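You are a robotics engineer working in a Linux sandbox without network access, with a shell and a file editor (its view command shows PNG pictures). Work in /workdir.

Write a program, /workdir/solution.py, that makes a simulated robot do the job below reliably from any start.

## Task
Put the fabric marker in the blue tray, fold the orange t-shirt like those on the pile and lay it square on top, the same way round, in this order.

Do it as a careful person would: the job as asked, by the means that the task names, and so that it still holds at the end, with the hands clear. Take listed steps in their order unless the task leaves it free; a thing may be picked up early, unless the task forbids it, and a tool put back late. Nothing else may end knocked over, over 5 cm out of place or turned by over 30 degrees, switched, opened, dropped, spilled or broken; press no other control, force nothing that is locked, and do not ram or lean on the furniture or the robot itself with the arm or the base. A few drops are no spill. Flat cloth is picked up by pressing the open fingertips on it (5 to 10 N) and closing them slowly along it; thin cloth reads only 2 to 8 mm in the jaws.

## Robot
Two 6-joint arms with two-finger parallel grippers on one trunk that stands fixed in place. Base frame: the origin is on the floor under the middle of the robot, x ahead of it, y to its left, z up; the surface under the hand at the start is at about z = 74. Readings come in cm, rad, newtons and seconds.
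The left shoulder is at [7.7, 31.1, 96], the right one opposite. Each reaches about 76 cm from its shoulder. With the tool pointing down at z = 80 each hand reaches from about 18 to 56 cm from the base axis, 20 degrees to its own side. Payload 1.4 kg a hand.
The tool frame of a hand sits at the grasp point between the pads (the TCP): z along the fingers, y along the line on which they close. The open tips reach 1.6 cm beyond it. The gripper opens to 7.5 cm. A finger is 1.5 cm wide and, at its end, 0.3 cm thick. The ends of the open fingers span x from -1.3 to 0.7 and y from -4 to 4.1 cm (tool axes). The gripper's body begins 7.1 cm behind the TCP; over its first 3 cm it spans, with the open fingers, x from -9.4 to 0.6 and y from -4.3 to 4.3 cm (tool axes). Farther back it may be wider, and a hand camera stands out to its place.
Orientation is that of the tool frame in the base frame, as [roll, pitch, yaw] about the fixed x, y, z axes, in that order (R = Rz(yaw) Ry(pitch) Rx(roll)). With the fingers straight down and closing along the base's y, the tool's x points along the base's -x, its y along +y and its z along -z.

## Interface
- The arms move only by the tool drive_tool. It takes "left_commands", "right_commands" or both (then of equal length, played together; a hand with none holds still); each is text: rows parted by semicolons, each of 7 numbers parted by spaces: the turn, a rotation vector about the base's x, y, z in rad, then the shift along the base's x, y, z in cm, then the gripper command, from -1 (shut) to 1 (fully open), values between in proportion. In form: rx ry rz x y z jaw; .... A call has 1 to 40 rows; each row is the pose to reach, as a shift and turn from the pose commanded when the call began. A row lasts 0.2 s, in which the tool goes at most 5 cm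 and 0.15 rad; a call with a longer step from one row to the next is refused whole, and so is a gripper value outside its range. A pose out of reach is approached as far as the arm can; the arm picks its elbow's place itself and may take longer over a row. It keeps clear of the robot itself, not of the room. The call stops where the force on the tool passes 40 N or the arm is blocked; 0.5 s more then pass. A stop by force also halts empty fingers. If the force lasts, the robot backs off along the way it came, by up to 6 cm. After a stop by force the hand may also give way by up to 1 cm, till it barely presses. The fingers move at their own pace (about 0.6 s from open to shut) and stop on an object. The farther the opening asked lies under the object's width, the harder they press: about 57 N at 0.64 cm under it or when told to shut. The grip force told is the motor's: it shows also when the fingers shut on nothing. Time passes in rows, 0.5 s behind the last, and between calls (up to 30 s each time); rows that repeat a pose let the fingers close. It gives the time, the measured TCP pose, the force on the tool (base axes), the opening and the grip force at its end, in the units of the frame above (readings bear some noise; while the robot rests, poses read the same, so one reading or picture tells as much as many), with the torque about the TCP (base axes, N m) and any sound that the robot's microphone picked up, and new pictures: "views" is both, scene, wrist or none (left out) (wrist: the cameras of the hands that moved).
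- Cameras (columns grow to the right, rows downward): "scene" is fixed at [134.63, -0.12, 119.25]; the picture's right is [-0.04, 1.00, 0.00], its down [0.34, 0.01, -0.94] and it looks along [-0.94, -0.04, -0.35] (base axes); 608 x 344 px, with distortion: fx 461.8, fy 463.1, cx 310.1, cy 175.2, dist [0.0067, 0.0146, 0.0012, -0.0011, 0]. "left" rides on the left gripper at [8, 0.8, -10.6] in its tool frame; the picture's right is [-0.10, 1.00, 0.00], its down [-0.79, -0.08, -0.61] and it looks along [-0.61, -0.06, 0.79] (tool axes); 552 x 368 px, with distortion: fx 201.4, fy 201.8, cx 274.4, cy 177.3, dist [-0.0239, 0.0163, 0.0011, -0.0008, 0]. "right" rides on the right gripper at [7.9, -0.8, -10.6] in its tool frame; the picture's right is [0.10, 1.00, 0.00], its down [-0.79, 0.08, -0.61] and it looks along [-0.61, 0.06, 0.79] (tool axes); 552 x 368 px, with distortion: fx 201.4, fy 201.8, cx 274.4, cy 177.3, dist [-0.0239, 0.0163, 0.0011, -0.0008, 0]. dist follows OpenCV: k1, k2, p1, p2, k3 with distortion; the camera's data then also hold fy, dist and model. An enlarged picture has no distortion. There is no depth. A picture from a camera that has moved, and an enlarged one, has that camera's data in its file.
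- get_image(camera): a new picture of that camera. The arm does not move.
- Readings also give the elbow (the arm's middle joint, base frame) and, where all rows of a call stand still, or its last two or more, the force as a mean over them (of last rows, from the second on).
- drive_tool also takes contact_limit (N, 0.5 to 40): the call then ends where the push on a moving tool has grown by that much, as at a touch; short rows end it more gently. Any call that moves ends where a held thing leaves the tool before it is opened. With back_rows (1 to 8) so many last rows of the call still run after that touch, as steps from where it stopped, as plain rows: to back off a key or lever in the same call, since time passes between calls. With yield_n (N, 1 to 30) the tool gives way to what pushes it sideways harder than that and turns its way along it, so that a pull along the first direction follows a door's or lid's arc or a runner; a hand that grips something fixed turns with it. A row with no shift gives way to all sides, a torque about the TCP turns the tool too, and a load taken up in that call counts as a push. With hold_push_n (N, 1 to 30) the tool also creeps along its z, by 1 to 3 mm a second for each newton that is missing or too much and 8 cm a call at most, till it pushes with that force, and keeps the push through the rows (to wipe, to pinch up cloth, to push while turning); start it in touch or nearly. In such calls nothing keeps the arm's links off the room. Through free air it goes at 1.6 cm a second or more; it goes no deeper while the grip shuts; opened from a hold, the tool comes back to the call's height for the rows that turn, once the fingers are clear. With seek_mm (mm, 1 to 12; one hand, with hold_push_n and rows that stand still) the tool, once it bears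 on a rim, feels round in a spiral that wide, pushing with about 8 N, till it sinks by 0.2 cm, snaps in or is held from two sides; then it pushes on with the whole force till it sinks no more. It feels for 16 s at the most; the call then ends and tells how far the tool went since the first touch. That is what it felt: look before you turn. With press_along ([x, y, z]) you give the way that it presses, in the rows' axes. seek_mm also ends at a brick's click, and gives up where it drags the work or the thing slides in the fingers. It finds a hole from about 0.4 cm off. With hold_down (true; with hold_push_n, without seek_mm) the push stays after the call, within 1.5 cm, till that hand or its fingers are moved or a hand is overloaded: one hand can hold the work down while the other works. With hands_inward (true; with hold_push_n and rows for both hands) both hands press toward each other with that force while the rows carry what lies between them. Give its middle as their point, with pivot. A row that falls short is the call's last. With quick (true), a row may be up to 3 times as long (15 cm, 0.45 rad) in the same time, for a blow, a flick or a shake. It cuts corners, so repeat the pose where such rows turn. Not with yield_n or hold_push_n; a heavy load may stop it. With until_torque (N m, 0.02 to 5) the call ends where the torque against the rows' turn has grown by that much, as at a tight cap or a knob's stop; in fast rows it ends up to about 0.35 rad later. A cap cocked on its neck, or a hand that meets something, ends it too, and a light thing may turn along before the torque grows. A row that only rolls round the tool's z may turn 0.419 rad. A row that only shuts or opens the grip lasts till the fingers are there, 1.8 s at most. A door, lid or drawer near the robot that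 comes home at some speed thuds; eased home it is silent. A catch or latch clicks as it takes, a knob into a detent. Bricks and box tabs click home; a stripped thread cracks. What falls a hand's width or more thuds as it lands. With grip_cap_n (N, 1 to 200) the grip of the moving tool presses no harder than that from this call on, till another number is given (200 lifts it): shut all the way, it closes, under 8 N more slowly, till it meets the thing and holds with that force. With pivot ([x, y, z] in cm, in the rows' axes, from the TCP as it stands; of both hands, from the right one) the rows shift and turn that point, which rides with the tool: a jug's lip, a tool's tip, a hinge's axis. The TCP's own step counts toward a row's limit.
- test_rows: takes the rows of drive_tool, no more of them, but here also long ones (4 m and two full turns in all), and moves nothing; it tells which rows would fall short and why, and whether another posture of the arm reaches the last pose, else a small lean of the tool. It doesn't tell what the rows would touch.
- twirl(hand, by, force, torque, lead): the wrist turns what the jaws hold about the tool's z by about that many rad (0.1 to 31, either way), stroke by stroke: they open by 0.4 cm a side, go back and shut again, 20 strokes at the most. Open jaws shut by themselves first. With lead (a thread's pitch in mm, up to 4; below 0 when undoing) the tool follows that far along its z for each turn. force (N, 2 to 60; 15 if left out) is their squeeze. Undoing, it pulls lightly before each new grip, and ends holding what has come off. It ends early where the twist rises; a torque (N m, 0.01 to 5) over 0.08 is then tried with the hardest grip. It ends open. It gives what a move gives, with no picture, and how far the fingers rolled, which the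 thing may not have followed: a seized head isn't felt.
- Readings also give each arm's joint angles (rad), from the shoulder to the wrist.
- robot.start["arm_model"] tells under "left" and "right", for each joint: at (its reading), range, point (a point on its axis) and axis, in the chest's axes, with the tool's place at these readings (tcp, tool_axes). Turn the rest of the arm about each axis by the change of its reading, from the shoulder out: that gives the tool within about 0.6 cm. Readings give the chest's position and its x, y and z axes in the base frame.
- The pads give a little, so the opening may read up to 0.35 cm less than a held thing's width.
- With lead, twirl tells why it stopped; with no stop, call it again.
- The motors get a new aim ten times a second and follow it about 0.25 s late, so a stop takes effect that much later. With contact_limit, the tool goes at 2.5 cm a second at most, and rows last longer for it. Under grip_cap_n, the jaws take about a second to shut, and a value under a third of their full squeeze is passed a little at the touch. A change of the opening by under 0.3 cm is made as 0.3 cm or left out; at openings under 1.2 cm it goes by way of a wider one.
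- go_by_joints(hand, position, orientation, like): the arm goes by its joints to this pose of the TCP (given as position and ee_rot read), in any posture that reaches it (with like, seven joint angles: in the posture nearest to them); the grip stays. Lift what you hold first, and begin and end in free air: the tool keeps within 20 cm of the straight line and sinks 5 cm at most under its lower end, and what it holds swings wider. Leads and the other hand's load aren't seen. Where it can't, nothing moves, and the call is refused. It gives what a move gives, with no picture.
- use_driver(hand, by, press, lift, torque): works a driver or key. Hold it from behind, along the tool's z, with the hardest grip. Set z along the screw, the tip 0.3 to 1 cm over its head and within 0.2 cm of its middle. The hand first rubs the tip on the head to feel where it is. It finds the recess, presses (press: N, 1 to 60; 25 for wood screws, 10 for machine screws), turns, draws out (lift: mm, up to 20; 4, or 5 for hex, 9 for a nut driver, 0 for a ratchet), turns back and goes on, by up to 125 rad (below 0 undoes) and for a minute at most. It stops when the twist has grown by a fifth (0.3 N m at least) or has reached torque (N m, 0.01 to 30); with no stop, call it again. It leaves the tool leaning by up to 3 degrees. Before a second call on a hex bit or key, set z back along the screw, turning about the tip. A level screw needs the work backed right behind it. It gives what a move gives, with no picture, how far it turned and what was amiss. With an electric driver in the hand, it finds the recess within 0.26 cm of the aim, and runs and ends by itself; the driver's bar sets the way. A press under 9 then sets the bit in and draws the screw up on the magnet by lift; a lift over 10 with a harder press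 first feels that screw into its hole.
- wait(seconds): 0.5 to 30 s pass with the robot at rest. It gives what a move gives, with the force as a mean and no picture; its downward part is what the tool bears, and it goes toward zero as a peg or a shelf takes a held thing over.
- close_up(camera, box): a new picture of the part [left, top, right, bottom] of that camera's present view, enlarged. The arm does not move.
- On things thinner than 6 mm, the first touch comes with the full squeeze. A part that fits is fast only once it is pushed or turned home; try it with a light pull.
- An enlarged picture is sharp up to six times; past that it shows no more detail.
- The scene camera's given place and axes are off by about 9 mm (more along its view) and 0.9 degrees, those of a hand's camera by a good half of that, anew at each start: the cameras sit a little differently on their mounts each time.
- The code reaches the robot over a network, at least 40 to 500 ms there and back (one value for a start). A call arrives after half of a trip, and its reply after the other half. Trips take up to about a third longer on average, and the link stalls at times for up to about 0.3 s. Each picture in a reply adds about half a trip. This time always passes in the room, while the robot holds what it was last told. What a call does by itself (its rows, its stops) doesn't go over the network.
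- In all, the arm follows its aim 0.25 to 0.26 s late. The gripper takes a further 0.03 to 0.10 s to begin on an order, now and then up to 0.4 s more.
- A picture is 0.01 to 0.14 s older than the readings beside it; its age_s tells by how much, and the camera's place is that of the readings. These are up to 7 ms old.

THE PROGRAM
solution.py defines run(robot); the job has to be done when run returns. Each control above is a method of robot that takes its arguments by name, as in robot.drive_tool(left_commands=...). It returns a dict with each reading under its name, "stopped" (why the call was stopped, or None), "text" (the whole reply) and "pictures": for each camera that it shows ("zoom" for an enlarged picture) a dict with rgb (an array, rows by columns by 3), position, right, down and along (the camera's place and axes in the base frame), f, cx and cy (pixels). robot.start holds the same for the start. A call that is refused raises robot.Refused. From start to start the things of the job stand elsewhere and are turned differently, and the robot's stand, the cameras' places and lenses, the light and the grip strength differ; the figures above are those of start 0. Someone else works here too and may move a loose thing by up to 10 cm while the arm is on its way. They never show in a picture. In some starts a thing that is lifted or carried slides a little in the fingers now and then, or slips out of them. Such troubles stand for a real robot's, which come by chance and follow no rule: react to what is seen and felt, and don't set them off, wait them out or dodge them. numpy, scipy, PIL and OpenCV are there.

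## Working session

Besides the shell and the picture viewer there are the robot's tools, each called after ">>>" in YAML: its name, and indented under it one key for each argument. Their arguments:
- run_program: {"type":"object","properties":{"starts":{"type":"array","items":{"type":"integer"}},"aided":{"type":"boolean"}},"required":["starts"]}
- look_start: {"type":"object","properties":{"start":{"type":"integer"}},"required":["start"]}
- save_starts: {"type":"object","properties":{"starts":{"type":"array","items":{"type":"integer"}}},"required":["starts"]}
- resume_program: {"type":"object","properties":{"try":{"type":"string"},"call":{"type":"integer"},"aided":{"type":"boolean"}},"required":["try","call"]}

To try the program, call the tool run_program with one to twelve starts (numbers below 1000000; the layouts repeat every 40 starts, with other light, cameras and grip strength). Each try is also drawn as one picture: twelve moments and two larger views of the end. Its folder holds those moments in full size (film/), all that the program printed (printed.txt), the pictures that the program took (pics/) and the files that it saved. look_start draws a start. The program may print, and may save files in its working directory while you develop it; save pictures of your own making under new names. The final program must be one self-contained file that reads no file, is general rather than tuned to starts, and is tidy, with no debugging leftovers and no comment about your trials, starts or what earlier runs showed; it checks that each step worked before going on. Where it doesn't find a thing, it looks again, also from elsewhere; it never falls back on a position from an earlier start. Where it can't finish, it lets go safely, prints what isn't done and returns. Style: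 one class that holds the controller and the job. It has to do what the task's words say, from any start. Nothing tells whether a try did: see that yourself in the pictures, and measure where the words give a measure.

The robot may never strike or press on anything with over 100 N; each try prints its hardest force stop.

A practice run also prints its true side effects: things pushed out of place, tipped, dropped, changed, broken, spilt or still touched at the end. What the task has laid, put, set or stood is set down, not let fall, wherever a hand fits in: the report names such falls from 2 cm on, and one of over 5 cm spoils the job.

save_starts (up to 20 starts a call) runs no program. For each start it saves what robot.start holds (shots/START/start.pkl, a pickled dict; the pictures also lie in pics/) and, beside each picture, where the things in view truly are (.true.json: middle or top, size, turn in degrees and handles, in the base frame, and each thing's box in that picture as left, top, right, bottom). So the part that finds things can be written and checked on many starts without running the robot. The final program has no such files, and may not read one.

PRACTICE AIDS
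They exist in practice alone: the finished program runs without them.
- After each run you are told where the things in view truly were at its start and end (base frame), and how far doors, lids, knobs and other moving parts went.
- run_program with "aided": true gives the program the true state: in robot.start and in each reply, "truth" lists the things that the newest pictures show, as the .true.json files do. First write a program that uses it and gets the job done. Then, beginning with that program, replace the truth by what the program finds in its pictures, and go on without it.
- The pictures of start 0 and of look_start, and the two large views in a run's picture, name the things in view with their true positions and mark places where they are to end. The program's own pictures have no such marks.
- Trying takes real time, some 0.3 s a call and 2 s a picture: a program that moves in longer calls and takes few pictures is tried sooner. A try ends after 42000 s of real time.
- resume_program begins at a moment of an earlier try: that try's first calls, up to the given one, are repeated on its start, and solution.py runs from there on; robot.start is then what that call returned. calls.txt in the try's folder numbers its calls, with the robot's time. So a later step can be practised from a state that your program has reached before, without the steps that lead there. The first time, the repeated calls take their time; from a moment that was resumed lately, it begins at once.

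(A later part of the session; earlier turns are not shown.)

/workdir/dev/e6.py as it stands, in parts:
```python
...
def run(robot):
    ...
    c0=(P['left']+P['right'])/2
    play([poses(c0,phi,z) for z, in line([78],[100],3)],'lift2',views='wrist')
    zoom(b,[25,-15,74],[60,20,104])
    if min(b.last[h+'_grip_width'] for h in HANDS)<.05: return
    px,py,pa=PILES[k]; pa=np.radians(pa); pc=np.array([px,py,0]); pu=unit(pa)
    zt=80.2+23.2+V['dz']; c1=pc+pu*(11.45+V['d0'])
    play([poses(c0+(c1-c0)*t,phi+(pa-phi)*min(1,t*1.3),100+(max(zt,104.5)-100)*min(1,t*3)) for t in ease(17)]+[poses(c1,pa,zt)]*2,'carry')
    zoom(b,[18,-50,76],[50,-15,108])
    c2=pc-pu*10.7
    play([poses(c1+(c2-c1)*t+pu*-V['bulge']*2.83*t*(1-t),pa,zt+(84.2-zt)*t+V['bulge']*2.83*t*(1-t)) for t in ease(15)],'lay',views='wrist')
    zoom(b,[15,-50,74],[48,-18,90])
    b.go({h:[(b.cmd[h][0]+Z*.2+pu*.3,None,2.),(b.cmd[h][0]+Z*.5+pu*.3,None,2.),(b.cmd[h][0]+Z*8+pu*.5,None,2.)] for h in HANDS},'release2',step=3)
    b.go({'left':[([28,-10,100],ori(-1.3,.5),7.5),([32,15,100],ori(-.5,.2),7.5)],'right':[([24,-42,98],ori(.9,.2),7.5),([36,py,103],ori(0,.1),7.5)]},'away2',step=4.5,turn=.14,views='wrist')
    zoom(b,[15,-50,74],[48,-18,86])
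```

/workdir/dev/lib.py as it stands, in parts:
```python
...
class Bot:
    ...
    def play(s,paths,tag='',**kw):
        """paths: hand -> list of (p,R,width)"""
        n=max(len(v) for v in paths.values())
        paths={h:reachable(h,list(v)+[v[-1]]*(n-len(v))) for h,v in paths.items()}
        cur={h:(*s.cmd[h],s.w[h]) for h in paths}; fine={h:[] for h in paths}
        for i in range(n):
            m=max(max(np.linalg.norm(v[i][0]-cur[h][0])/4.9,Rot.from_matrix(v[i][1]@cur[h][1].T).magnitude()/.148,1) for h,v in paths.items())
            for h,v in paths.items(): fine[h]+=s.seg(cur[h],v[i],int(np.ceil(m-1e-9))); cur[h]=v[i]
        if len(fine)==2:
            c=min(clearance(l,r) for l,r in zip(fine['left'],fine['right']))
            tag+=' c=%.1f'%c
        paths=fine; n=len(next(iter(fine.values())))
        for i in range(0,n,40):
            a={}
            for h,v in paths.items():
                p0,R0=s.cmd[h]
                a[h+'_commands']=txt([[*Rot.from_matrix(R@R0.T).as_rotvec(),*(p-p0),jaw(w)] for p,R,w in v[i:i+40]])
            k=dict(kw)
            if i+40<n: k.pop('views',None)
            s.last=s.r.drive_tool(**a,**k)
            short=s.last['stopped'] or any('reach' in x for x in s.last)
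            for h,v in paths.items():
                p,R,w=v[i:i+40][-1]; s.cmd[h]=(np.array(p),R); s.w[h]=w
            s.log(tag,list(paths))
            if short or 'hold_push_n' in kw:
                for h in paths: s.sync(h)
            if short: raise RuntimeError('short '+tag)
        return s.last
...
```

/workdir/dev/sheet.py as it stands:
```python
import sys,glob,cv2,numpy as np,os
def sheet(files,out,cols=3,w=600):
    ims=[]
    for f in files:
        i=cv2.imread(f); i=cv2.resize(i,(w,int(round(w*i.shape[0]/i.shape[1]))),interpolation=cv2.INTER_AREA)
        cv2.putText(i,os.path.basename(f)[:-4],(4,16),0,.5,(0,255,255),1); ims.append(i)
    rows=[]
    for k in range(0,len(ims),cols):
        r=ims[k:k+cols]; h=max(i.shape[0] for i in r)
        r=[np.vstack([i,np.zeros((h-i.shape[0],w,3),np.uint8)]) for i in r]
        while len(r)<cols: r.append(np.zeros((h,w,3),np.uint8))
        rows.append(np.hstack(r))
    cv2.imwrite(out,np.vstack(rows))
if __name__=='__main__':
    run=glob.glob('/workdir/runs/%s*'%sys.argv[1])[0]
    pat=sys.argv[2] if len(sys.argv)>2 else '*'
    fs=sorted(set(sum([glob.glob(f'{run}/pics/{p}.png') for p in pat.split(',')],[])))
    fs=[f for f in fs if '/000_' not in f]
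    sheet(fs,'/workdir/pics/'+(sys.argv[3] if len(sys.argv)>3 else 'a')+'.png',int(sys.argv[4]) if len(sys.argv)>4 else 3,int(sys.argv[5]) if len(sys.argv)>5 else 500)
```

```bash
cd /workdir && cat > dev/var.py <<'E'
VAR={1:{},9:dict(Hr=22.5,bulge=0),10:dict(sr=-12.5,bulge=2,w2=4.5),12:dict(Hr=20.5,sr=-13,bulge=2,d0=2.5,dz=-1.5),19:dict(Hr=22.5,sr=-10,bulge=1.5,ratio=1.,w2=2.4),24:dict(ratio=1.4,F2=10,vl=2.5,vr=16.5),25:dict(roll=0,pl=.6,pr=.25,w2=4),38:dict(Hr=23,sr=-11.5,roll=.5,d0=2.5,dz=-1.5,w2=4)}
E
sed -i "s/            if short: raise RuntimeError('short '+tag)/            if s.last['stopped']: raise RuntimeError('short '+tag)/" dev/lib.py
python3 - <<'E'
s=open('/workdir/dev/e6.py').read()
s=s.replace("c2=pc-pu*10.7","c2=pc-pu*10.7; c2=c2+pu*max(0,18.6-c2[0]+8*abs(np.sin(pa)))")
open('/workdir/dev/e6.py','w').write(s)
E
cat dev/lib.py dev/keys.py dev/var.py dev/e6.py > solution.py; for k in 1 9 10 12 19 24 25 38; do python3 dev/fake.py $k; done
```

```text
(no output)
```

>>> run_program:
  starts: [1,9,10,12,19,24,25,38]
  aided: true

```text
start 1: the program ran to its end; ended at 50 s after 23 calls; force stops 0; side effects: none; picture: runs/012_start1/film.png
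truly, at the start (base frame, cm): fabric marker middle [49.9, 38.8, 74.8], turned -33.0 degrees; blue tray top [62.7, -36.3, 74.4], turned -77.0 degrees; orange t-shirt middle [42.8, 1.0, 74.2], its own corners (two of the hem, then the upper outer ends) [[18.5, 16.0, 74.2], [20.9, -17.2, 74.2], [56.0, -23.3, 74.3], [52.5, 27.0, 74.3]], the middle of its top edge [63.1, 2.5, 74.2], 100% lying open; folded orange t-shirt middle [31.1, -35.8, 79.2], turned -91.0 degrees; folded orange t-shirt middle [31.0, -35.8, 77.1], turned -90.0 degrees; folded orange t-shirt middle [31.5, -36.6, 75.0], turned -93.0 degrees; blue tray middle [62.7, -36.3, 75.5], turned -77.0 degrees
truly, at the end (base frame, cm): fabric marker middle [49.9, 38.8, 74.8], turned -33.0 degrees; blue tray top [62.7, -36.3, 74.4], turned -77.0 degrees; orange t-shirt middle [31.0, -35.9, 80.9], its own corners (two of the hem, then the upper outer ends) [[39.9, -25.9, 80.3], [36.5, -45.6, 76.2], [39.0, -40.9, 80.9], [39.9, -28.9, 81.6]], the middle of its top edge [42.2, -35.6, 80.4], 37% lying open; folded orange t-shirt middle [31.1, -35.8, 79.2], turned -91.0 degrees; folded orange t-shirt middle [31.0, -35.8, 77.1], turned -90.0 degrees; folded orange t-shirt middle [31.5, -36.6, 75.0], turned -93.0 degrees; blue tray middle [62.7, -36.3, 75.5], turned -77.0 degrees

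start 9: the program ran to its end; ended at 47 s after 16 calls; force stops 0; side effects: crew tee is still touched; picture: runs/012_start9/film.png
truly, at the start (base frame, cm): fabric marker middle [50.4, 38.8, 74.8], turned 4.0 degrees; blue tray top [59.5, -38.0, 74.4], turned -80.0 degrees; orange t-shirt middle [42.8, 1.0, 74.2], its own corners (two of the hem, then the upper outer ends) [[18.5, 16.0, 74.2], [20.9, -17.2, 74.2], [56.0, -23.3, 74.3], [52.5, 27.0, 74.3]], the middle of its top edge [63.1, 2.5, 74.2], 100% lying open; folded orange t-shirt middle [31.0, -32.7, 79.2], turned -87.0 degrees; folded orange t-shirt middle [31.1, -32.4, 77.1], turned -85.0 degrees; folded orange t-shirt middle [31.8, -33.1, 75.0], turned -88.0 degrees; blue tray middle [59.5, -38.0, 75.5], turned -80.0 degrees
truly, at the end (base frame, cm): fabric marker middle [50.4, 38.8, 74.8], turned 4.0 degrees; blue tray top [59.5, -38.0, 74.4], turned -80.0 degrees; orange t-shirt middle [40.7, 9.3, 83.3], its own corners (two of the hem, then the upper outer ends) [[38.0, 11.4, 77.4], [29.2, -3.2, 74.1], [46.0, 16.9, 74.1], [37.0, 5.3, 80.5]], the middle of its top edge [44.1, 12.8, 75.1], 18% lying open; folded orange t-shirt middle [31.0, -32.7, 79.2], turned -87.0 degrees; folded orange t-shirt middle [31.1, -32.4, 77.1], turned -85.0 degrees; folded orange t-shirt middle [31.8, -33.1, 75.0], turned -88.0 degrees

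start 10: the program ran to its end; ended at 61 s after 23 calls; force stops 0; side effects: none; picture: runs/012_start10/film.png
truly, at the start (base frame, cm): fabric marker middle [48.8, 39.6, 74.8], turned 10.0 degrees; blue tray top [57.0, -36.5, 74.4], turned -124.0 degrees; orange t-shirt middle [42.8, 1.0, 74.2], its own corners (two of the hem, then the upper outer ends) [[18.5, 16.0, 74.2], [20.9, -17.2, 74.2], [56.0, -23.3, 74.3], [52.5, 27.0, 74.3]], the middle of its top edge [63.1, 2.5, 74.2], 100% lying open; folded orange t-shirt middle [30.6, -34.4, 79.2], turned -95.0 degrees; folded orange t-shirt middle [30.5, -34.7, 77.1], turned -94.0 degrees; folded orange t-shirt middle [31.0, -35.5, 75.0], turned -97.0 degrees; blue tray middle [57.0, -36.5, 75.5], turned -124.0 degrees
truly, at the end (base frame, cm): fabric marker middle [48.8, 39.6, 74.8], turned 10.0 degrees; blue tray top [57.0, -36.5, 74.4], turned -124.0 degrees; orange t-shirt middle [29.2, -33.7, 81.3], its own corners (two of the hem, then the upper outer ends) [[38.7, -28.9, 81.3], [36.6, -45.5, 77.5], [33.6, -34.9, 80.7], [37.1, -31.4, 81.6]], the middle of its top edge [40.2, -33.8, 80.4], 33% lying open; folded orange t-shirt middle [30.6, -34.4, 79.2], turned -95.0 degrees; folded orange t-shirt middle [30.5, -34.7, 77.1], turned -94.0 degrees; folded orange t-shirt middle [31.0, -35.5, 75.0], turned -97.0 degrees; blue tray middle [57.0, -36.5, 75.5], turned -124.0 degrees

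start 12: the program ran to its end; ended at 53 s after 23 calls; force stops 0; side effects: none; picture: runs/012_start12/film.png
truly, at the start (base frame, cm): fabric marker middle [46.7, 37.9, 74.8], turned -47.0 degrees; blue tray top [57.6, -35.8, 74.4], turned -73.0 degrees; orange t-shirt middle [42.8, 1.0, 74.2], its own corners (two of the hem, then the upper outer ends) [[18.5, 16.0, 74.2], [20.9, -17.2, 74.2], [56.0, -23.3, 74.3], [52.5, 27.0, 74.3]], the middle of its top edge [63.1, 2.5, 74.2], 100% lying open; folded orange t-shirt middle [30.1, -30.0, 79.2], turned -90.0 degrees; folded orange t-shirt middle [30.2, -29.9, 77.1], turned -89.0 degrees; folded orange t-shirt middle [30.5, -30.6, 75.0], turned -91.0 degrees; blue tray middle [57.6, -35.8, 75.5], turned -73.0 degrees
truly, at the end (base frame, cm): fabric marker middle [46.7, 37.9, 74.8], turned -47.0 degrees; blue tray top [57.6, -35.8, 74.4], turned -73.0 degrees; orange t-shirt middle [29.7, -28.6, 81.0], its own corners (two of the hem, then the upper outer ends) [[41.4, -18.9, 78.9], [39.2, -39.3, 81.3], [35.0, -33.9, 81.0], [37.8, -21.5, 81.0]], the middle of its top edge [39.9, -28.0, 81.1], 33% lying open; folded orange t-shirt middle [30.1, -30.0, 79.2], turned -90.0 degrees; folded orange t-shirt middle [30.2, -29.9, 77.1], turned -89.0 degrees; folded orange t-shirt middle [30.5, -30.6, 75.0], turned -91.0 degrees; blue tray middle [57.6, -35.8, 75.5], turned -73.0 degrees

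start 19: the program ran to its end; ended at 54 s after 23 calls; force stops 0; side effects: none; picture: runs/012_start19/film.png
truly, at the start (base frame, cm): fabric marker middle [50.3, 37.1, 74.8], turned -15.0 degrees; blue tray top [56.4, -36.2, 74.4], turned -93.0 degrees; orange t-shirt middle [42.8, 1.0, 74.2], its own corners (two of the hem, then the upper outer ends) [[18.5, 16.0, 74.2], [20.9, -17.2, 74.2], [56.0, -23.3, 74.3], [52.5, 27.0, 74.3]], the middle of its top edge [63.1, 2.5, 74.2], 100% lying open; folded orange t-shirt middle [31.1, -32.8, 79.2], turned -97.0 degrees; folded orange t-shirt middle [30.9, -33.3, 77.1], turned -96.0 degrees; folded orange t-shirt middle [31.4, -34.1, 75.0], turned -99.0 degrees; blue tray middle [56.4, -36.2, 75.5], turned -93.0 degrees
truly, at the end (base frame, cm): fabric marker middle [50.3, 37.1, 74.8], turned -15.0 degrees; blue tray top [56.4, -36.2, 74.4], turned -93.0 degrees; orange t-shirt middle [31.5, -32.8, 80.6], its own corners (two of the hem, then the upper outer ends) [[40.2, -23.9, 74.2], [37.7, -43.2, 76.6], [36.7, -44.4, 79.5], [40.2, -21.5, 75.6]], the middle of its top edge [44.1, -35.7, 80.7], 38% lying open; folded orange t-shirt middle [31.1, -32.8, 79.2], turned -97.0 degrees; folded orange t-shirt middle [30.9, -33.3, 77.1], turned -96.0 degrees; folded orange t-shirt middle [31.4, -34.1, 75.0], turned -99.0 degrees; blue tray middle [56.4, -36.2, 75.5], turned -93.0 degrees

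start 24: the program ran to its end; ended at 20 s after 4 calls; force stops 0; side effects: crew tee is still touched; picture: runs/012_start24/film.png
truly, at the start (base frame, cm): fabric marker middle [38.5, 41.1, 74.8], turned -1.0 degrees; blue tray top [61.9, -35.6, 74.4], turned -92.0 degrees; orange t-shirt middle [42.8, 1.0, 74.2], its own corners (two of the hem, then the upper outer ends) [[18.5, 16.0, 74.2], [20.9, -17.2, 74.2], [56.0, -23.3, 74.3], [52.5, 27.0, 74.3]], the middle of its top edge [63.1, 2.5, 74.2], 100% lying open; folded orange t-shirt middle [31.1, -30.5, 79.2], turned -97.0 degrees; folded orange t-shirt middle [30.9, -30.9, 77.1], turned -96.0 degrees; folded orange t-shirt middle [31.5, -31.7, 75.0], turned -98.0 degrees
truly, at the end (base frame, cm): fabric marker middle [38.5, 41.1, 74.8], turned -1.0 degrees; blue tray top [61.9, -35.6, 74.4], turned -92.0 degrees; orange t-shirt middle [42.9, 2.3, 74.4], its own corners (two of the hem, then the upper outer ends) [[19.2, 17.6, 74.2], [20.6, -15.2, 74.2], [55.6, -21.7, 74.2], [54.2, 25.6, 74.1]], the middle of its top edge [62.8, 4.1, 74.5], 100% lying open; folded orange t-shirt middle [30.9, -30.9, 77.1], turned -96.0 degrees; folded orange t-shirt middle [31.1, -30.5, 79.2], turned -97.0 degrees; folded orange t-shirt middle [31.5, -31.7, 75.0], turned -98.0 degrees

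start 25: the program ran to its end; ended at 20 s after 4 calls; force stops 0; side effects: crew tee is still touched; picture: runs/012_start25/film.png
truly, at the start (base frame, cm): fabric marker middle [42.0, 38.2, 74.8], turned -32.0 degrees; blue tray top [55.4, -42.4, 74.4], turned -90.0 degrees; orange t-shirt middle [42.8, 1.0, 74.2], its own corners (two of the hem, then the upper outer ends) [[18.5, 16.0, 74.2], [20.9, -17.2, 74.2], [56.0, -23.3, 74.3], [52.5, 27.0, 74.3]], the middle of its top edge [63.1, 2.5, 74.2], 100% lying open; folded orange t-shirt middle [31.3, -37.8, 79.2], turned -91.0 degrees; folded orange t-shirt middle [31.2, -37.8, 77.1], turned -90.0 degrees; folded orange t-shirt middle [31.7, -38.6, 75.0], turned -93.0 degrees
truly, at the end (base frame, cm): fabric marker middle [42.0, 38.2, 74.8], turned -32.0 degrees; blue tray top [55.4, -42.4, 74.4], turned -90.0 degrees; orange t-shirt middle [43.7, 1.4, 74.5], its own corners (two of the hem, then the upper outer ends) [[19.2, 15.0, 74.2], [22.4, -17.1, 74.2], [57.7, -21.7, 74.1], [53.4, 24.9, 74.1]], the middle of its top edge [63.5, 4.4, 74.3], 99% lying open; folded orange t-shirt middle [31.2, -37.8, 77.1], turned -90.0 degrees; folded orange t-shirt middle [31.3, -37.8, 79.2], turned -91.0 degrees

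start 38: the program ran to its end; ended at 15 s after 4 calls; force stops 0; side effects: crew tee is still touched; picture: runs/012_start38/film.png
truly, at the start (base frame, cm): fabric marker middle [46.4, 39.8, 74.8], turned -13.0 degrees; blue tray top [59.6, -39.2, 74.4], turned -96.0 degrees; orange t-shirt middle [42.8, 1.0, 74.2], its own corners (two of the hem, then the upper outer ends) [[18.5, 16.0, 74.2], [20.9, -17.2, 74.2], [56.0, -23.3, 74.3], [52.5, 27.0, 74.3]], the middle of its top edge [63.1, 2.5, 74.2], 100% lying open; folded orange t-shirt middle [32.3, -35.6, 79.2], turned -89.0 degrees; folded orange t-shirt middle [32.4, -35.5, 77.1], turned -88.0 degrees; folded orange t-shirt middle [32.8, -36.2, 75.0], turned -91.0 degrees; blue tray middle [59.6, -39.2, 75.5], turned -96.0 degrees
truly, at the end (base frame, cm): fabric marker middle [46.4, 39.8, 74.8], turned -13.0 degrees; blue tray top [59.6, -39.2, 74.4], turned -96.0 degrees; orange t-shirt middle [43.4, 1.3, 74.4], its own corners (two of the hem, then the upper outer ends) [[18.6, 13.9, 74.2], [22.2, -17.3, 74.2], [57.6, -21.8, 74.2], [52.6, 25.9, 74.1]], the middle of its top edge [63.3, 4.3, 74.2], 100% lying open; folded orange t-shirt middle [32.4, -35.5, 77.1], turned -88.0 degrees; folded orange t-shirt middle [32.3, -35.6, 79.2], turned -89.0 degrees; folded orange t-shirt middle [32.8, -36.2, 75.0], turned -91.0 degrees
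```

```bash
cd /workdir; cat runs/012_start1/out.txt | cut -c1-230
```

```text
1 {'Hr': 21.5, 'sr': -11, 'bulge': 1, 'ratio': 1.15, 'roll': 0.3, 'se': 9.5, 'w2': 3.2, 'F2': 8, 'd0': 1, 'dz': 1, 'um': 21.5, 'vl': 1.7, 'vr': 17.2, 'pl': 0.5, 'pr': 0.35, 'phi': 40}
above c=4.8 t=4.0 real=18 | l p=[59.32 11.67 78.01] dp=[ 0.41 -0.25  1.01] F=[-3.1  1.6  1.1] w=3.18 g=0 | r p=[21.27  8.74 77.37] dp=[ 0.07 -0.49  0.37] F=[-2.8 -2.4  1. ] w=3.22 g=0
     shirt [[[18.5,16.0,74.2],[20.9,-17.2,74.2],[56.0,-23.3,74.3],[52.5,27.0,74.3]],[63.1,2.5,74.2],74.8,1.0]
press c=6.1 t=5.7 real=91 | l p=[58.41 12.   76.06] dp=[ 2.31 -0.81  3.75] F=[ 2.1 -0.6 10.7] w=3.18 g=0 | r p=[21.34  8.87 76.42] dp=[-0.57  0.21  3.09] F=[-0.8 -1.2  9.5] w=3.22 g=0
     shirt [[[18.5,16.0,74.2],[20.9,-17.2,74.2],[56.0,-23.3,74.3],[52.5,27.0,74.3]],[63.0,2.5,74.2],74.7,1.0]
pinch c=6.3 t=8.7 real=237 | l p=[58.49 11.92 76.01] dp=[ 2.39 -0.89  4.06] F=[-2.3  0.4  9.1] w=0.28 g=59 | r p=[21.38  9.24 76.4 ] dp=[-0.53  0.58  3.43] F=[-0.4 -2.6 10.4] w=0.32 g=59
     shirt [[[18.7,14.7,74.2],[20.6,-15.3,74.2],[55.7,-21.9,74.2],[53.3,25.9,74.3]],[62.9,3.9,74.2],75.7,0.99]
up c=6.4 t=10.2 real=299 | l p=[58.2  12.3  78.71] dp=[-0.71  0.38 -1.79] F=[-4.   0.3  0.1] w=0.28 g=59 | r p=[21.26  7.06 79.44] dp=[-0.12  0.32 -0.56] F=[ 3.3  2.7 -0.6] w=0.32 g=59
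     shirt [[[18.3,11.8,74.2],[20.8,-15.7,74.2],[56.1,-21.6,74.2],[51.8,25.1,74.2]],[62.6,4.4,74.2],78.4,0.94]
lift c=5.8 t=13.9 real=407 | l p=[ 52.39  21.78 110.88] dp=[-0.36 -0.23 -0.62] F=[ 0.3 -1.  -0.6] w=0.28 g=59 | r p=[ 23.52  -2.3  110.75] dp=[ 0.18  0.37 -0.75] F=[1.8 1.9 0.7] w=0.32 g=58
     shirt [[[21.3,-1.5,105.8],[21.8,-4.7,86.3],[48.2,16.5,75.4],[47.8,19.8,95.6]],[55.5,23.2,100.2],111.4,0.13]
stage1 c=11.7 t=17.2 real=490 | l p=[64.09  8.   94.87] dp=[-0.49  0.08 -0.63] F=[-0.6 -0.3  0.4] w=0.28 g=59 | r p=[ 35.31 -16.24  96.12] dp=[0.15 0.53 0.62] F=[0.8 0.1 0.9] w=0.32 g=59
     shirt [[[33.0,-16.2,89.6],[29.9,-14.3,74.2],[48.8,15.5,74.2],[59.7,5.7,79.2]],[67.0,9.8,84.1],95.9,0.3]
stage2 c=10.2 t=20.6 real=586 | l p=[51.45 23.14 76.48] dp=[ 0.05 -0.48 -0.32] F=[ 1.3 -1.1  0.3] w=0.28 g=59 | r p=[21.92 -1.22 77.17] dp=[-0.07 -0.16  0.37] F=[ 0.3 -1.1  0.8] w=0.32 g=59
     shirt [[[23.8,-5.8,74.3],[29.6,-13.7,74.1],[48.3,16.0,74.1],[54.9,11.2,74.5]],[59.7,17.9,74.2],76.5,0.57]
release c=11.2 t=22.4 real=618 | l p=[50.01 24.37 84.82] dp=[-0.43 -0.4  -0.98] F=[-2.1 -0.2 -0.9] w=2.48 g=0 | r p=[21.16 -0.3  84.98] dp=[ 0.14 -0.38 -0.82] F=[-0.1  0.5 -1.4] w=2.48 g=0
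     shirt [[[23.9,-5.8,74.3],[29.6,-13.6,74.1],[48.4,15.9,74.1],[54.9,11.2,74.5]],[59.8,17.7,74.2],76.4,0.57]
away c=8.6 t=25.7 real=629 | l p=[29.09 20.39 97.79] dp=[ 0.43 -0.46 -0.21] F=[0.9 0.1 0.1] w=7.49 g=0 | r p=[ 50.91 -15.34  98.4 ] dp=[-0.15 -0.16  0.4 ] F=[-3.2 -0.9 -1.9] w=7.49 g=0
     shirt [[[23.9,-5.8,74.3],[29.6,-13.6,74.1],[48.4,15.9,74.1],[54.9,11.2,74.5]],[59.8,17.7,74.2],76.4,0.57]
above2 c=4.3 t=28.2 real=641 | l p=[38.6  10.24 78.44] dp=[0.51 0.01 0.44] F=[ 0.  -0.5  1.1] w=3.18 g=0 | r p=[48.23 -2.06 78.94] dp=[ 0.17 -0.42  0.94] F=[-1.2 -0.4 -0.1] w=3.15 g=0
     shirt [[[23.9,-5.8,74.3],[29.6,-13.6,74.1],[48.4,15.9,74.1],[54.9,11.2,74.4]],[59.8,17.7,74.2],76.4,0.57]
press c=4.6 t=30.1 real=677 | l p=[37.6  10.71 76.24] dp=[ 2.13 -1.2   1.99] F=[-2.5  0.6 11.8] w=3.18 g=0 | r p=[47.58 -2.4  76.09] dp=[0.9  0.36 2.71] F=[-4.3 -2.7  7. ] w=3.15 g=0
     shirt [[[24.0,-5.6,74.4],[29.6,-13.6,74.1],[48.1,15.9,74.1],[54.8,11.2,74.5]],[59.5,17.7,74.2],76.1,0.57]
pinch c=6.0 t=33.0 real=751 | l p=[37.71 10.56 76.23] dp=[ 2.24 -1.35  2.34] F=[-1.5  0.1 11.3] w=0.24 g=56 | r p=[47.84 -2.19 76.06] dp=[1.16 0.57 3.04] F=[-1.8 -1.   7.8] w=0.17 g=58
     shirt [[[24.9,-4.3,74.3],[30.7,-12.8,74.2],[47.4,15.4,74.1],[54.0,10.7,74.5]],[58.6,17.3,74.2],76.1,0.54]
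lift2 c=4.5 t=35.9 real=810 | l p=[37.95 10.45 98.85] dp=[-0.05  0.1  -1.15] F=[ 0.3 -0.2 -2. ] w=0.24 g=56 | r p=[48.13 -2.02 98.78] dp=[-0.02 -0.26 -1.22] F=[3.3 2.5 1. ] w=0.17 g=58
     shirt [[[34.6,10.7,76.1],[47.6,-7.2,76.7],[44.8,1.3,77.7],[38.4,9.7,78.6]],[43.8,7.6,75.6],98.2,0.15]
carry c=4.6 t=40.7 real=891 | l p=[ 43.76 -27.86 103.37] dp=[ 0.07  0.26 -1.03] F=[ 1.2 -0.5  0. ] w=0.24 g=54 | r p=[ 43.39 -43.57 104.62] dp=[-0.02  0.35  0.22] F=[ 0.7 -0.3  0.9] w=0.17 g=58
     shirt [[[41.4,-26.8,79.4],[39.2,-48.5,83.0],[43.2,-41.6,83.4],[45.1,-29.7,82.4]],[44.8,-35.9,80.6],104.1,0.16]
lay c=3.8 t=44.7 real=989 | l p=[ 20.92 -27.87  84.  ] dp=[ 0.38 -0.16 -0.2 ] F=[ 0.1  1.8 -0.6] w=0.24 g=54 | r p=[ 20.53 -43.39  84.5 ] dp=[0.27 0.12 0.3 ] F=[0.2 1.  0.1] w=0.17 g=57
     shirt [[[39.8,-25.8,80.3],[36.5,-45.6,76.2],[39.0,-40.9,80.9],[39.8,-28.9,81.6]],[42.2,-35.6,80.6],83.9,0.35]
release2 c=4.1 t=46.7 real=1045 | l p=[ 21.09 -27.72  91.23] dp=[ 0.05  0.   -0.97] F=[-0.5  1.  -1. ] w=2.03 g=0 | r p=[ 20.69 -43.39  91.76] dp=[-0.07  0.13 -0.44] F=[ 0.9  0.6 -1.8] w=1.99 g=0
     shirt [[[39.9,-25.9,80.3],[36.5,-45.6,76.2],[39.0,-40.9,80.9],[39.9,-28.9,81.6]],[42.2,-35.6,80.4],83.3,0.37]
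away2 c=7.1 t=49.8 real=1054 | l p=[ 32.26  14.38 100.11] dp=[ 0.26 -0.62  0.11] F=[1.1 0.3 0.5] w=7.46 g=0 | r p=[ 35.84 -35.88 102.85] dp=[-0.16 -0.08 -0.15] F=[-2.6 -0.2 -1.5] w=7.49 g=0
     shirt [[[39.9,-25.9,80.3],[36.5,-45.6,76.2],[39.0,-40.9,80.9],[39.9,-28.9,81.6]],[42.2,-35.6,80.4],83.3,0.37]
```

```bash
cd /workdir; python3 dev/sheet.py 012_start1/ '*zoom' a 3 560; for k in 24 25 38; do grep -v shirt runs/012_start$k/out.txt | tail -4 | cut -c1-200; done; grep -v shirt runs/012_start9/out.txt | tail -4 | cut -c1-200;  for k in 10 12 19; do grep pinch runs/012_start$k/out.txt | cut -c1-200; done
```

```text
above c=4.8 t=4.0 real=19 | l p=[59.18 11.79 78.09] dp=[ 0.27 -0.13  1.09] F=[0.1 0.  1. ] w=3.19 g=0 | r p=[21.41  8.82 77.2 ] dp=[ 0.21 -0.41  0.2 ] F=[-1.6 -3.   1. ] w=3.19 g=0
press c=6.1 t=5.8 real=87 | l p=[58.37 12.11 76.  ] dp=[ 2.27 -0.7   3.69] F=[ 0.  -0.7  9.7] w=3.19 g=0 | r p=[21.77  9.15 76.46] dp=[-0.14  0.49  3.13] F=[-0.9 -3.1  9.7] w=3.19 g=0
pinch c=6.3 t=18.1 real=532 | l p=[58.45 12.01 75.98] dp=[ 2.35 -0.8   4.03] F=[-1.1  1.   8.6] w=0.27 g=58 | r p=[21.56  9.25 76.33] dp=[-0.35  0.59  3.36] F=[ 0.1 -1.5 10.9] w=0.00 g=22
up c=6.4 t=19.7 real=585 | l p=[58.44 12.23 78.88] dp=[-0.47  0.31 -1.62] F=[-1.7  0.3 -0.3] w=0.27 g=58 | r p=[21.22  7.13 79.54] dp=[-0.16  0.39 -0.46] F=[ 1.   2.1 -0.9] w=0.00 g=21
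above c=4.8 t=4.3 real=22 | l p=[59.28 11.93 78.03] dp=[0.37 0.01 1.03] F=[ 3.  -1.5 -0.7] w=3.19 g=0 | r p=[21.71  9.31 77.21] dp=[0.51 0.08 0.21] F=[ 0.3 -0.1 -0.4] w=3.23 g=0
press c=6.1 t=6.1 real=94 | l p=[57.93 12.18 75.62] dp=[ 1.83 -0.63  3.31] F=[-5.6  0.9  7.5] w=3.19 g=0 | r p=[21.79  9.28 76.46] dp=[-0.12  0.62  3.13] F=[-0.7 -1.3 10.4] w=3.21 g=0
pinch c=6.3 t=17.9 real=481 | l p=[58.31 12.06 75.62] dp=[ 2.21 -0.75  3.67] F=[-1.9 -0.2  8.7] w=0.29 g=50 | r p=[21.68  9.71 76.37] dp=[-0.23  1.05  3.4 ] F=[-0.3  0.9 11.2] w=0.00 g=39
up c=6.4 t=19.5 real=526 | l p=[58.3  11.98 78.54] dp=[-0.61  0.06 -1.96] F=[-2.8  0.8 -1.5] w=0.29 g=50 | r p=[21.15  6.7  79.48] dp=[-0.23 -0.04 -0.52] F=[ 1.4  2.5 -1.6] w=0.00 g=39
above c=4.8 t=4.3 real=12 | l p=[59.24 11.93 78.1 ] dp=[0.33 0.01 1.1 ] F=[0.5 0.7 0.2] w=3.19 g=0 | r p=[21.36  8.92 77.32] dp=[ 0.16 -0.31  0.32] F=[-1.3 -2.9  1. ] w=3.19 g=0
press c=6.1 t=6.1 real=79 | l p=[58.3  12.14 76.02] dp=[ 2.2  -0.67  3.71] F=[-2.6  1.7 10. ] w=3.19 g=0 | r p=[21.68  9.22 75.77] dp=[-0.23  0.56  2.44] F=[-0.7 -2.3  7.6] w=3.19 g=0
pinch c=6.3 t=13.3 real=351 | l p=[58.47 11.99 75.96] dp=[ 2.37 -0.82  4.01] F=[-1.9  0.2  9.4] w=0.25 g=51 | r p=[21.64  9.39 75.6 ] dp=[-0.27  0.73  2.63] F=[0.1 0.2 7.6] w=0.00 g=32
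up c=6.4 t=14.7 real=390 | l p=[58.37 12.   78.77] dp=[-0.54  0.08 -1.73] F=[ 1.1  0.9 -0.6] w=0.25 g=51 | r p=[21.22  7.   79.6 ] dp=[-0.16  0.26 -0.4 ] F=[ 1.6  2.3 -0.7] w=0.00 g=32
above2 c=4.3 t=29.8 real=605 | l p=[38.44 10.23 78.58] dp=[ 0.35 -0.    0.58] F=[-0.5  0.1  2. ] w=3.22 g=0 | r p=[48.31 -1.52 78.78] dp=[0.25 0.12 0.78] F=[0.1 0.8 1.4] w=3.18 g=0
press c=4.6 t=31.7 real=637 | l p=[37.34 10.82 76.47] dp=[ 1.87 -1.09  2.22] F=[-2.6  1.  14.1] w=3.22 g=0 | r p=[47.54 -2.07 76.1 ] dp=[0.86 0.69 2.72] F=[-0.4  0.   7.1] w=3.18 g=0
pinch c=6.0 t=43.8 real=922 | l p=[37.62 10.69 76.46] dp=[ 2.15 -1.22  2.57] F=[-2.9  1.1 15. ] w=0.42 g=60 | r p=[47.55 -2.1  75.97] dp=[0.87 0.66 2.95] F=[-3.2 -1.9  7.3] w=0.00 g=42
lift2 c=4.5 t=46.8 real=1052 | l p=[37.98 10.6  99.08] dp=[-0.02  0.25 -0.92] F=[-1.4  0.6 -1.3] w=0.42 g=60 | r p=[48.27 -1.75 98.88] dp=[ 0.12  0.01 -1.12] F=[-1.1 -0.8 -1.9] w=0.00 g=42
pinch c=6.3 t=9.3 real=201 | l p=[58.27 12.19 75.92] dp=[ 2.17 -0.62  3.97] F=[-3.6  1.4  8.3] w=0.29 g=56 | r p=[21.66  9.2  76.04] dp=[-0.25  0.54  3.07] F=[ 0.2 -1.2  8.3] w=0.29 g=56
pinch c=6.0 t=40.7 real=812 | l p=[37.51 10.84 76.13] dp=[ 2.04 -1.07  2.24] F=[-1.2  1.7 12.7] w=0.72 g=11 | r p=[47.95 -1.96 76.19] dp=[1.27 0.8  3.17] F=[-0.9 -1.4  8.5] w=0.79 g=7
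pinch c=6.3 t=8.7 real=206 | l p=[58.36 12.03 75.96] dp=[ 2.26 -0.78  4.01] F=[-2.3  0.2  8.6] w=0.29 g=61 | r p=[21.51  9.39 76.09] dp=[-0.4   0.73  3.12] F=[-0.4 -0.7  8.9] w=0.29 g=60
pinch c=6.0 t=36.9 real=838 | l p=[37.47 10.74 76.2 ] dp=[ 2.   -1.17  2.31] F=[-2.9  2.5 13.3] w=0.27 g=60 | r p=[47.99 -2.02 76.13] dp=[1.31 0.74 3.11] F=[-1.9 -1.4  7.7] w=0.66 g=22
pinch c=6.3 t=9.3 real=246 | l p=[58.46 12.01 75.9 ] dp=[ 2.36 -0.8   3.95] F=[-2.7  1.3  9.4] w=0.29 g=54 | r p=[21.43  9.22 76.35] dp=[-0.48  0.56  3.38] F=[ 0.3 -0.2  9.8] w=0.30 g=53
pinch c=6.0 t=37.2 real=853 | l p=[37.07 10.96 75.96] dp=[ 1.6  -0.95  2.07] F=[-3.4  1.5 13.8] w=0.17 g=54 | r p=[47.87 -2.15 76.09] dp=[1.19 0.61 3.07] F=[-1.5 -1.8  8.9] w=0.23 g=11Traceback (most recent call last):
  File "/workdir/dev/sheet.py", line 19, in <module>
    sheet(fs,'/workdir/pics/'+(sys.argv[3] if len(sys.argv)>3 else 'a')+'.png',int(sys.argv[4]) if len(sys.argv)>4 else 3,int(sys.argv[5]) if len(sys.argv)>5 else 500)
    ~~~~~^^^^^^^^^^^^^^^^^^^^^^^^^^^^^^^^^^^^^^^^^^^^^^^^^^^^^^^^^^^^^^^^^^^^^^^^^^^^^^^^^^^^^^^^^^^^^^^^^^^^^^^^^^^^^^^^^^^^^^^^^^^^^^^^^^^^^^^^^^^^^^^^^^^^^^^^^^^^^^
  File "/workdir/dev/sheet.py", line 13, in sheet
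    cv2.imwrite(out,np.vstack(rows))
                    ~~~~~~~~~^^^^^^
    return _nx.concatenate(arrs, 0, dtype=dtype, casting=casting)
           ~~~~~~~~~~~~~~~^^^^^^^^^^^^^^^^^^^^^^^^^^^^^^^^^^^^^^^
ValueError: need at least one array to concatenate
```

View /workdir/pics/a.png

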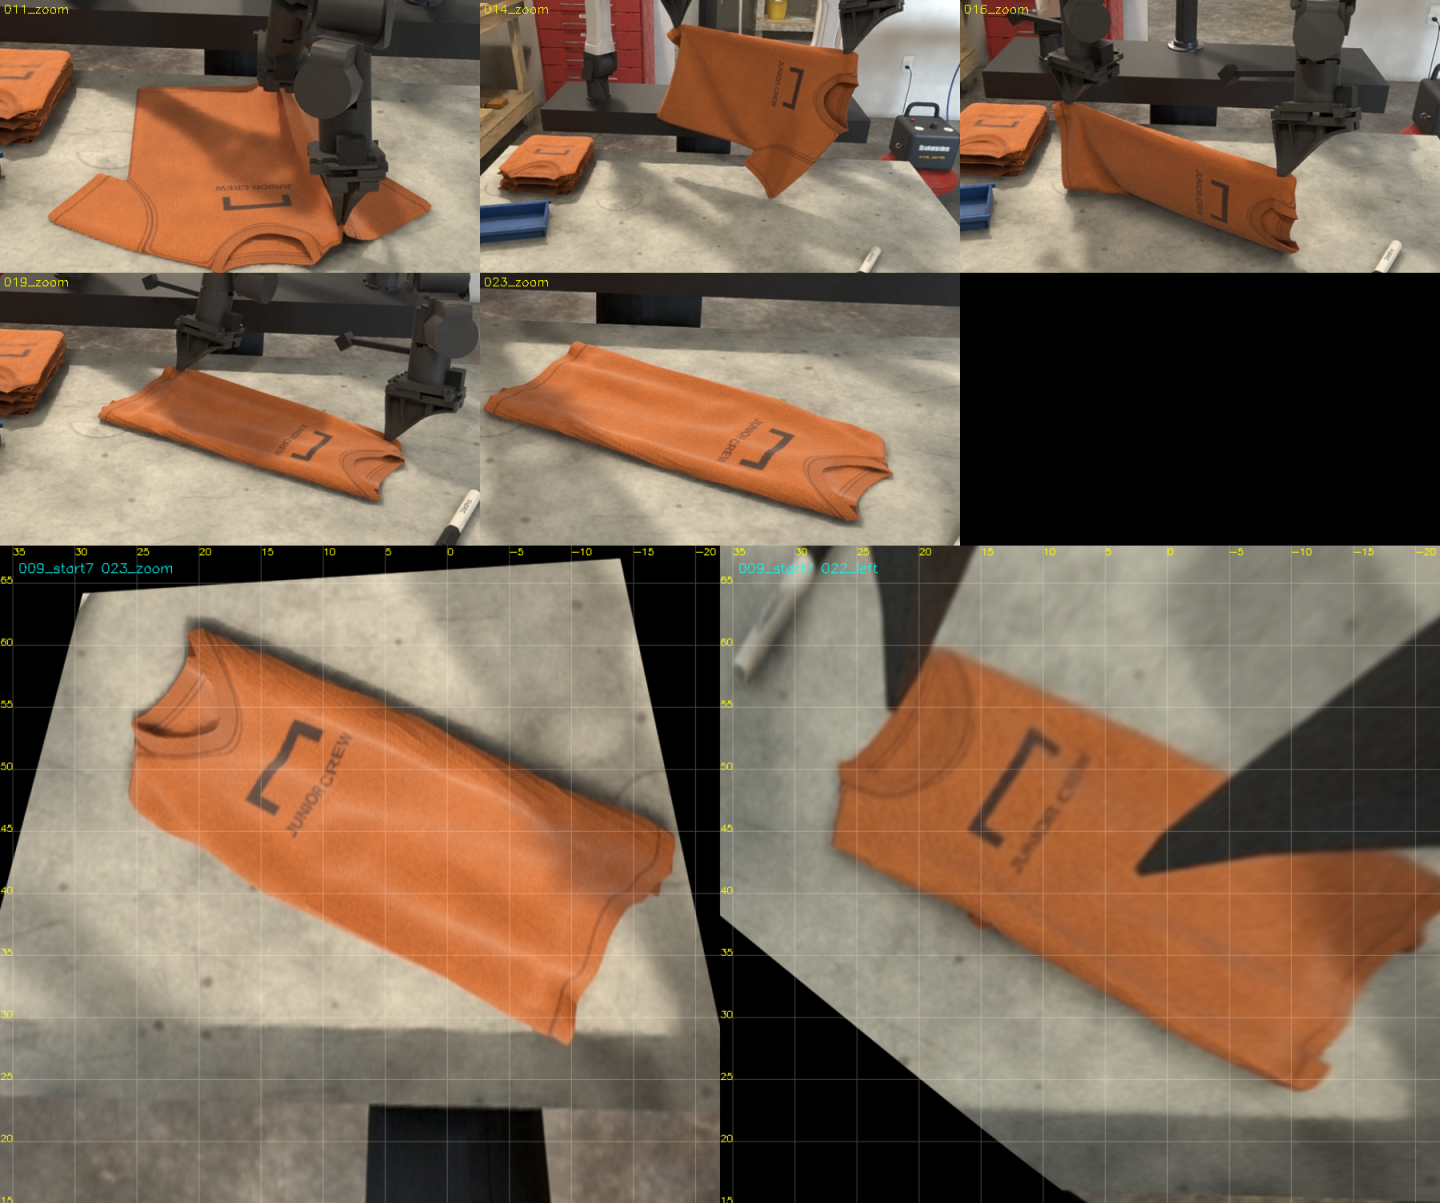

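```bash
cd /workdir && python3 - <<'E'
s=open('dev/sheet.py').read()
s=s[:s.index("if __name__")]+'''if __name__=='__main__':
    # sheet.py cols width run:kind:indices ...   e.g. 012_start1:zoom:0,2,-1
    fs=[]
    for a in sys.argv[3:]:
        r,kind,*ix=a.split(':'); l=[f for f in sorted(glob.glob(f'/workdir/runs/{r}/pics/*{kind}*.png')) if '/000_' not in f]
        fs+=[l[int(i)] for i in ix[0].split(',') if -len(l)<=int(i)<len(l)] if ix else l
    sheet(fs,'/workdir/pics/a.png',int(sys.argv[1]),int(sys.argv[2]))
'''
s=s.replace("os.path.basename(f)[:-4]","f.split('/')[-3][4:]+' '+os.path.basename(f)[:-4]")
open('dev/sheet.py','w').write(s)
E
python3 dev/sheet.py 4 450 012_start1:zoom:1,2,3,5 012_start10:zoom:1,2,3,5 012_start12:zoom:1,2,3,5 012_start19:zoom:1,2,3,5
```

```text
(no output)
```

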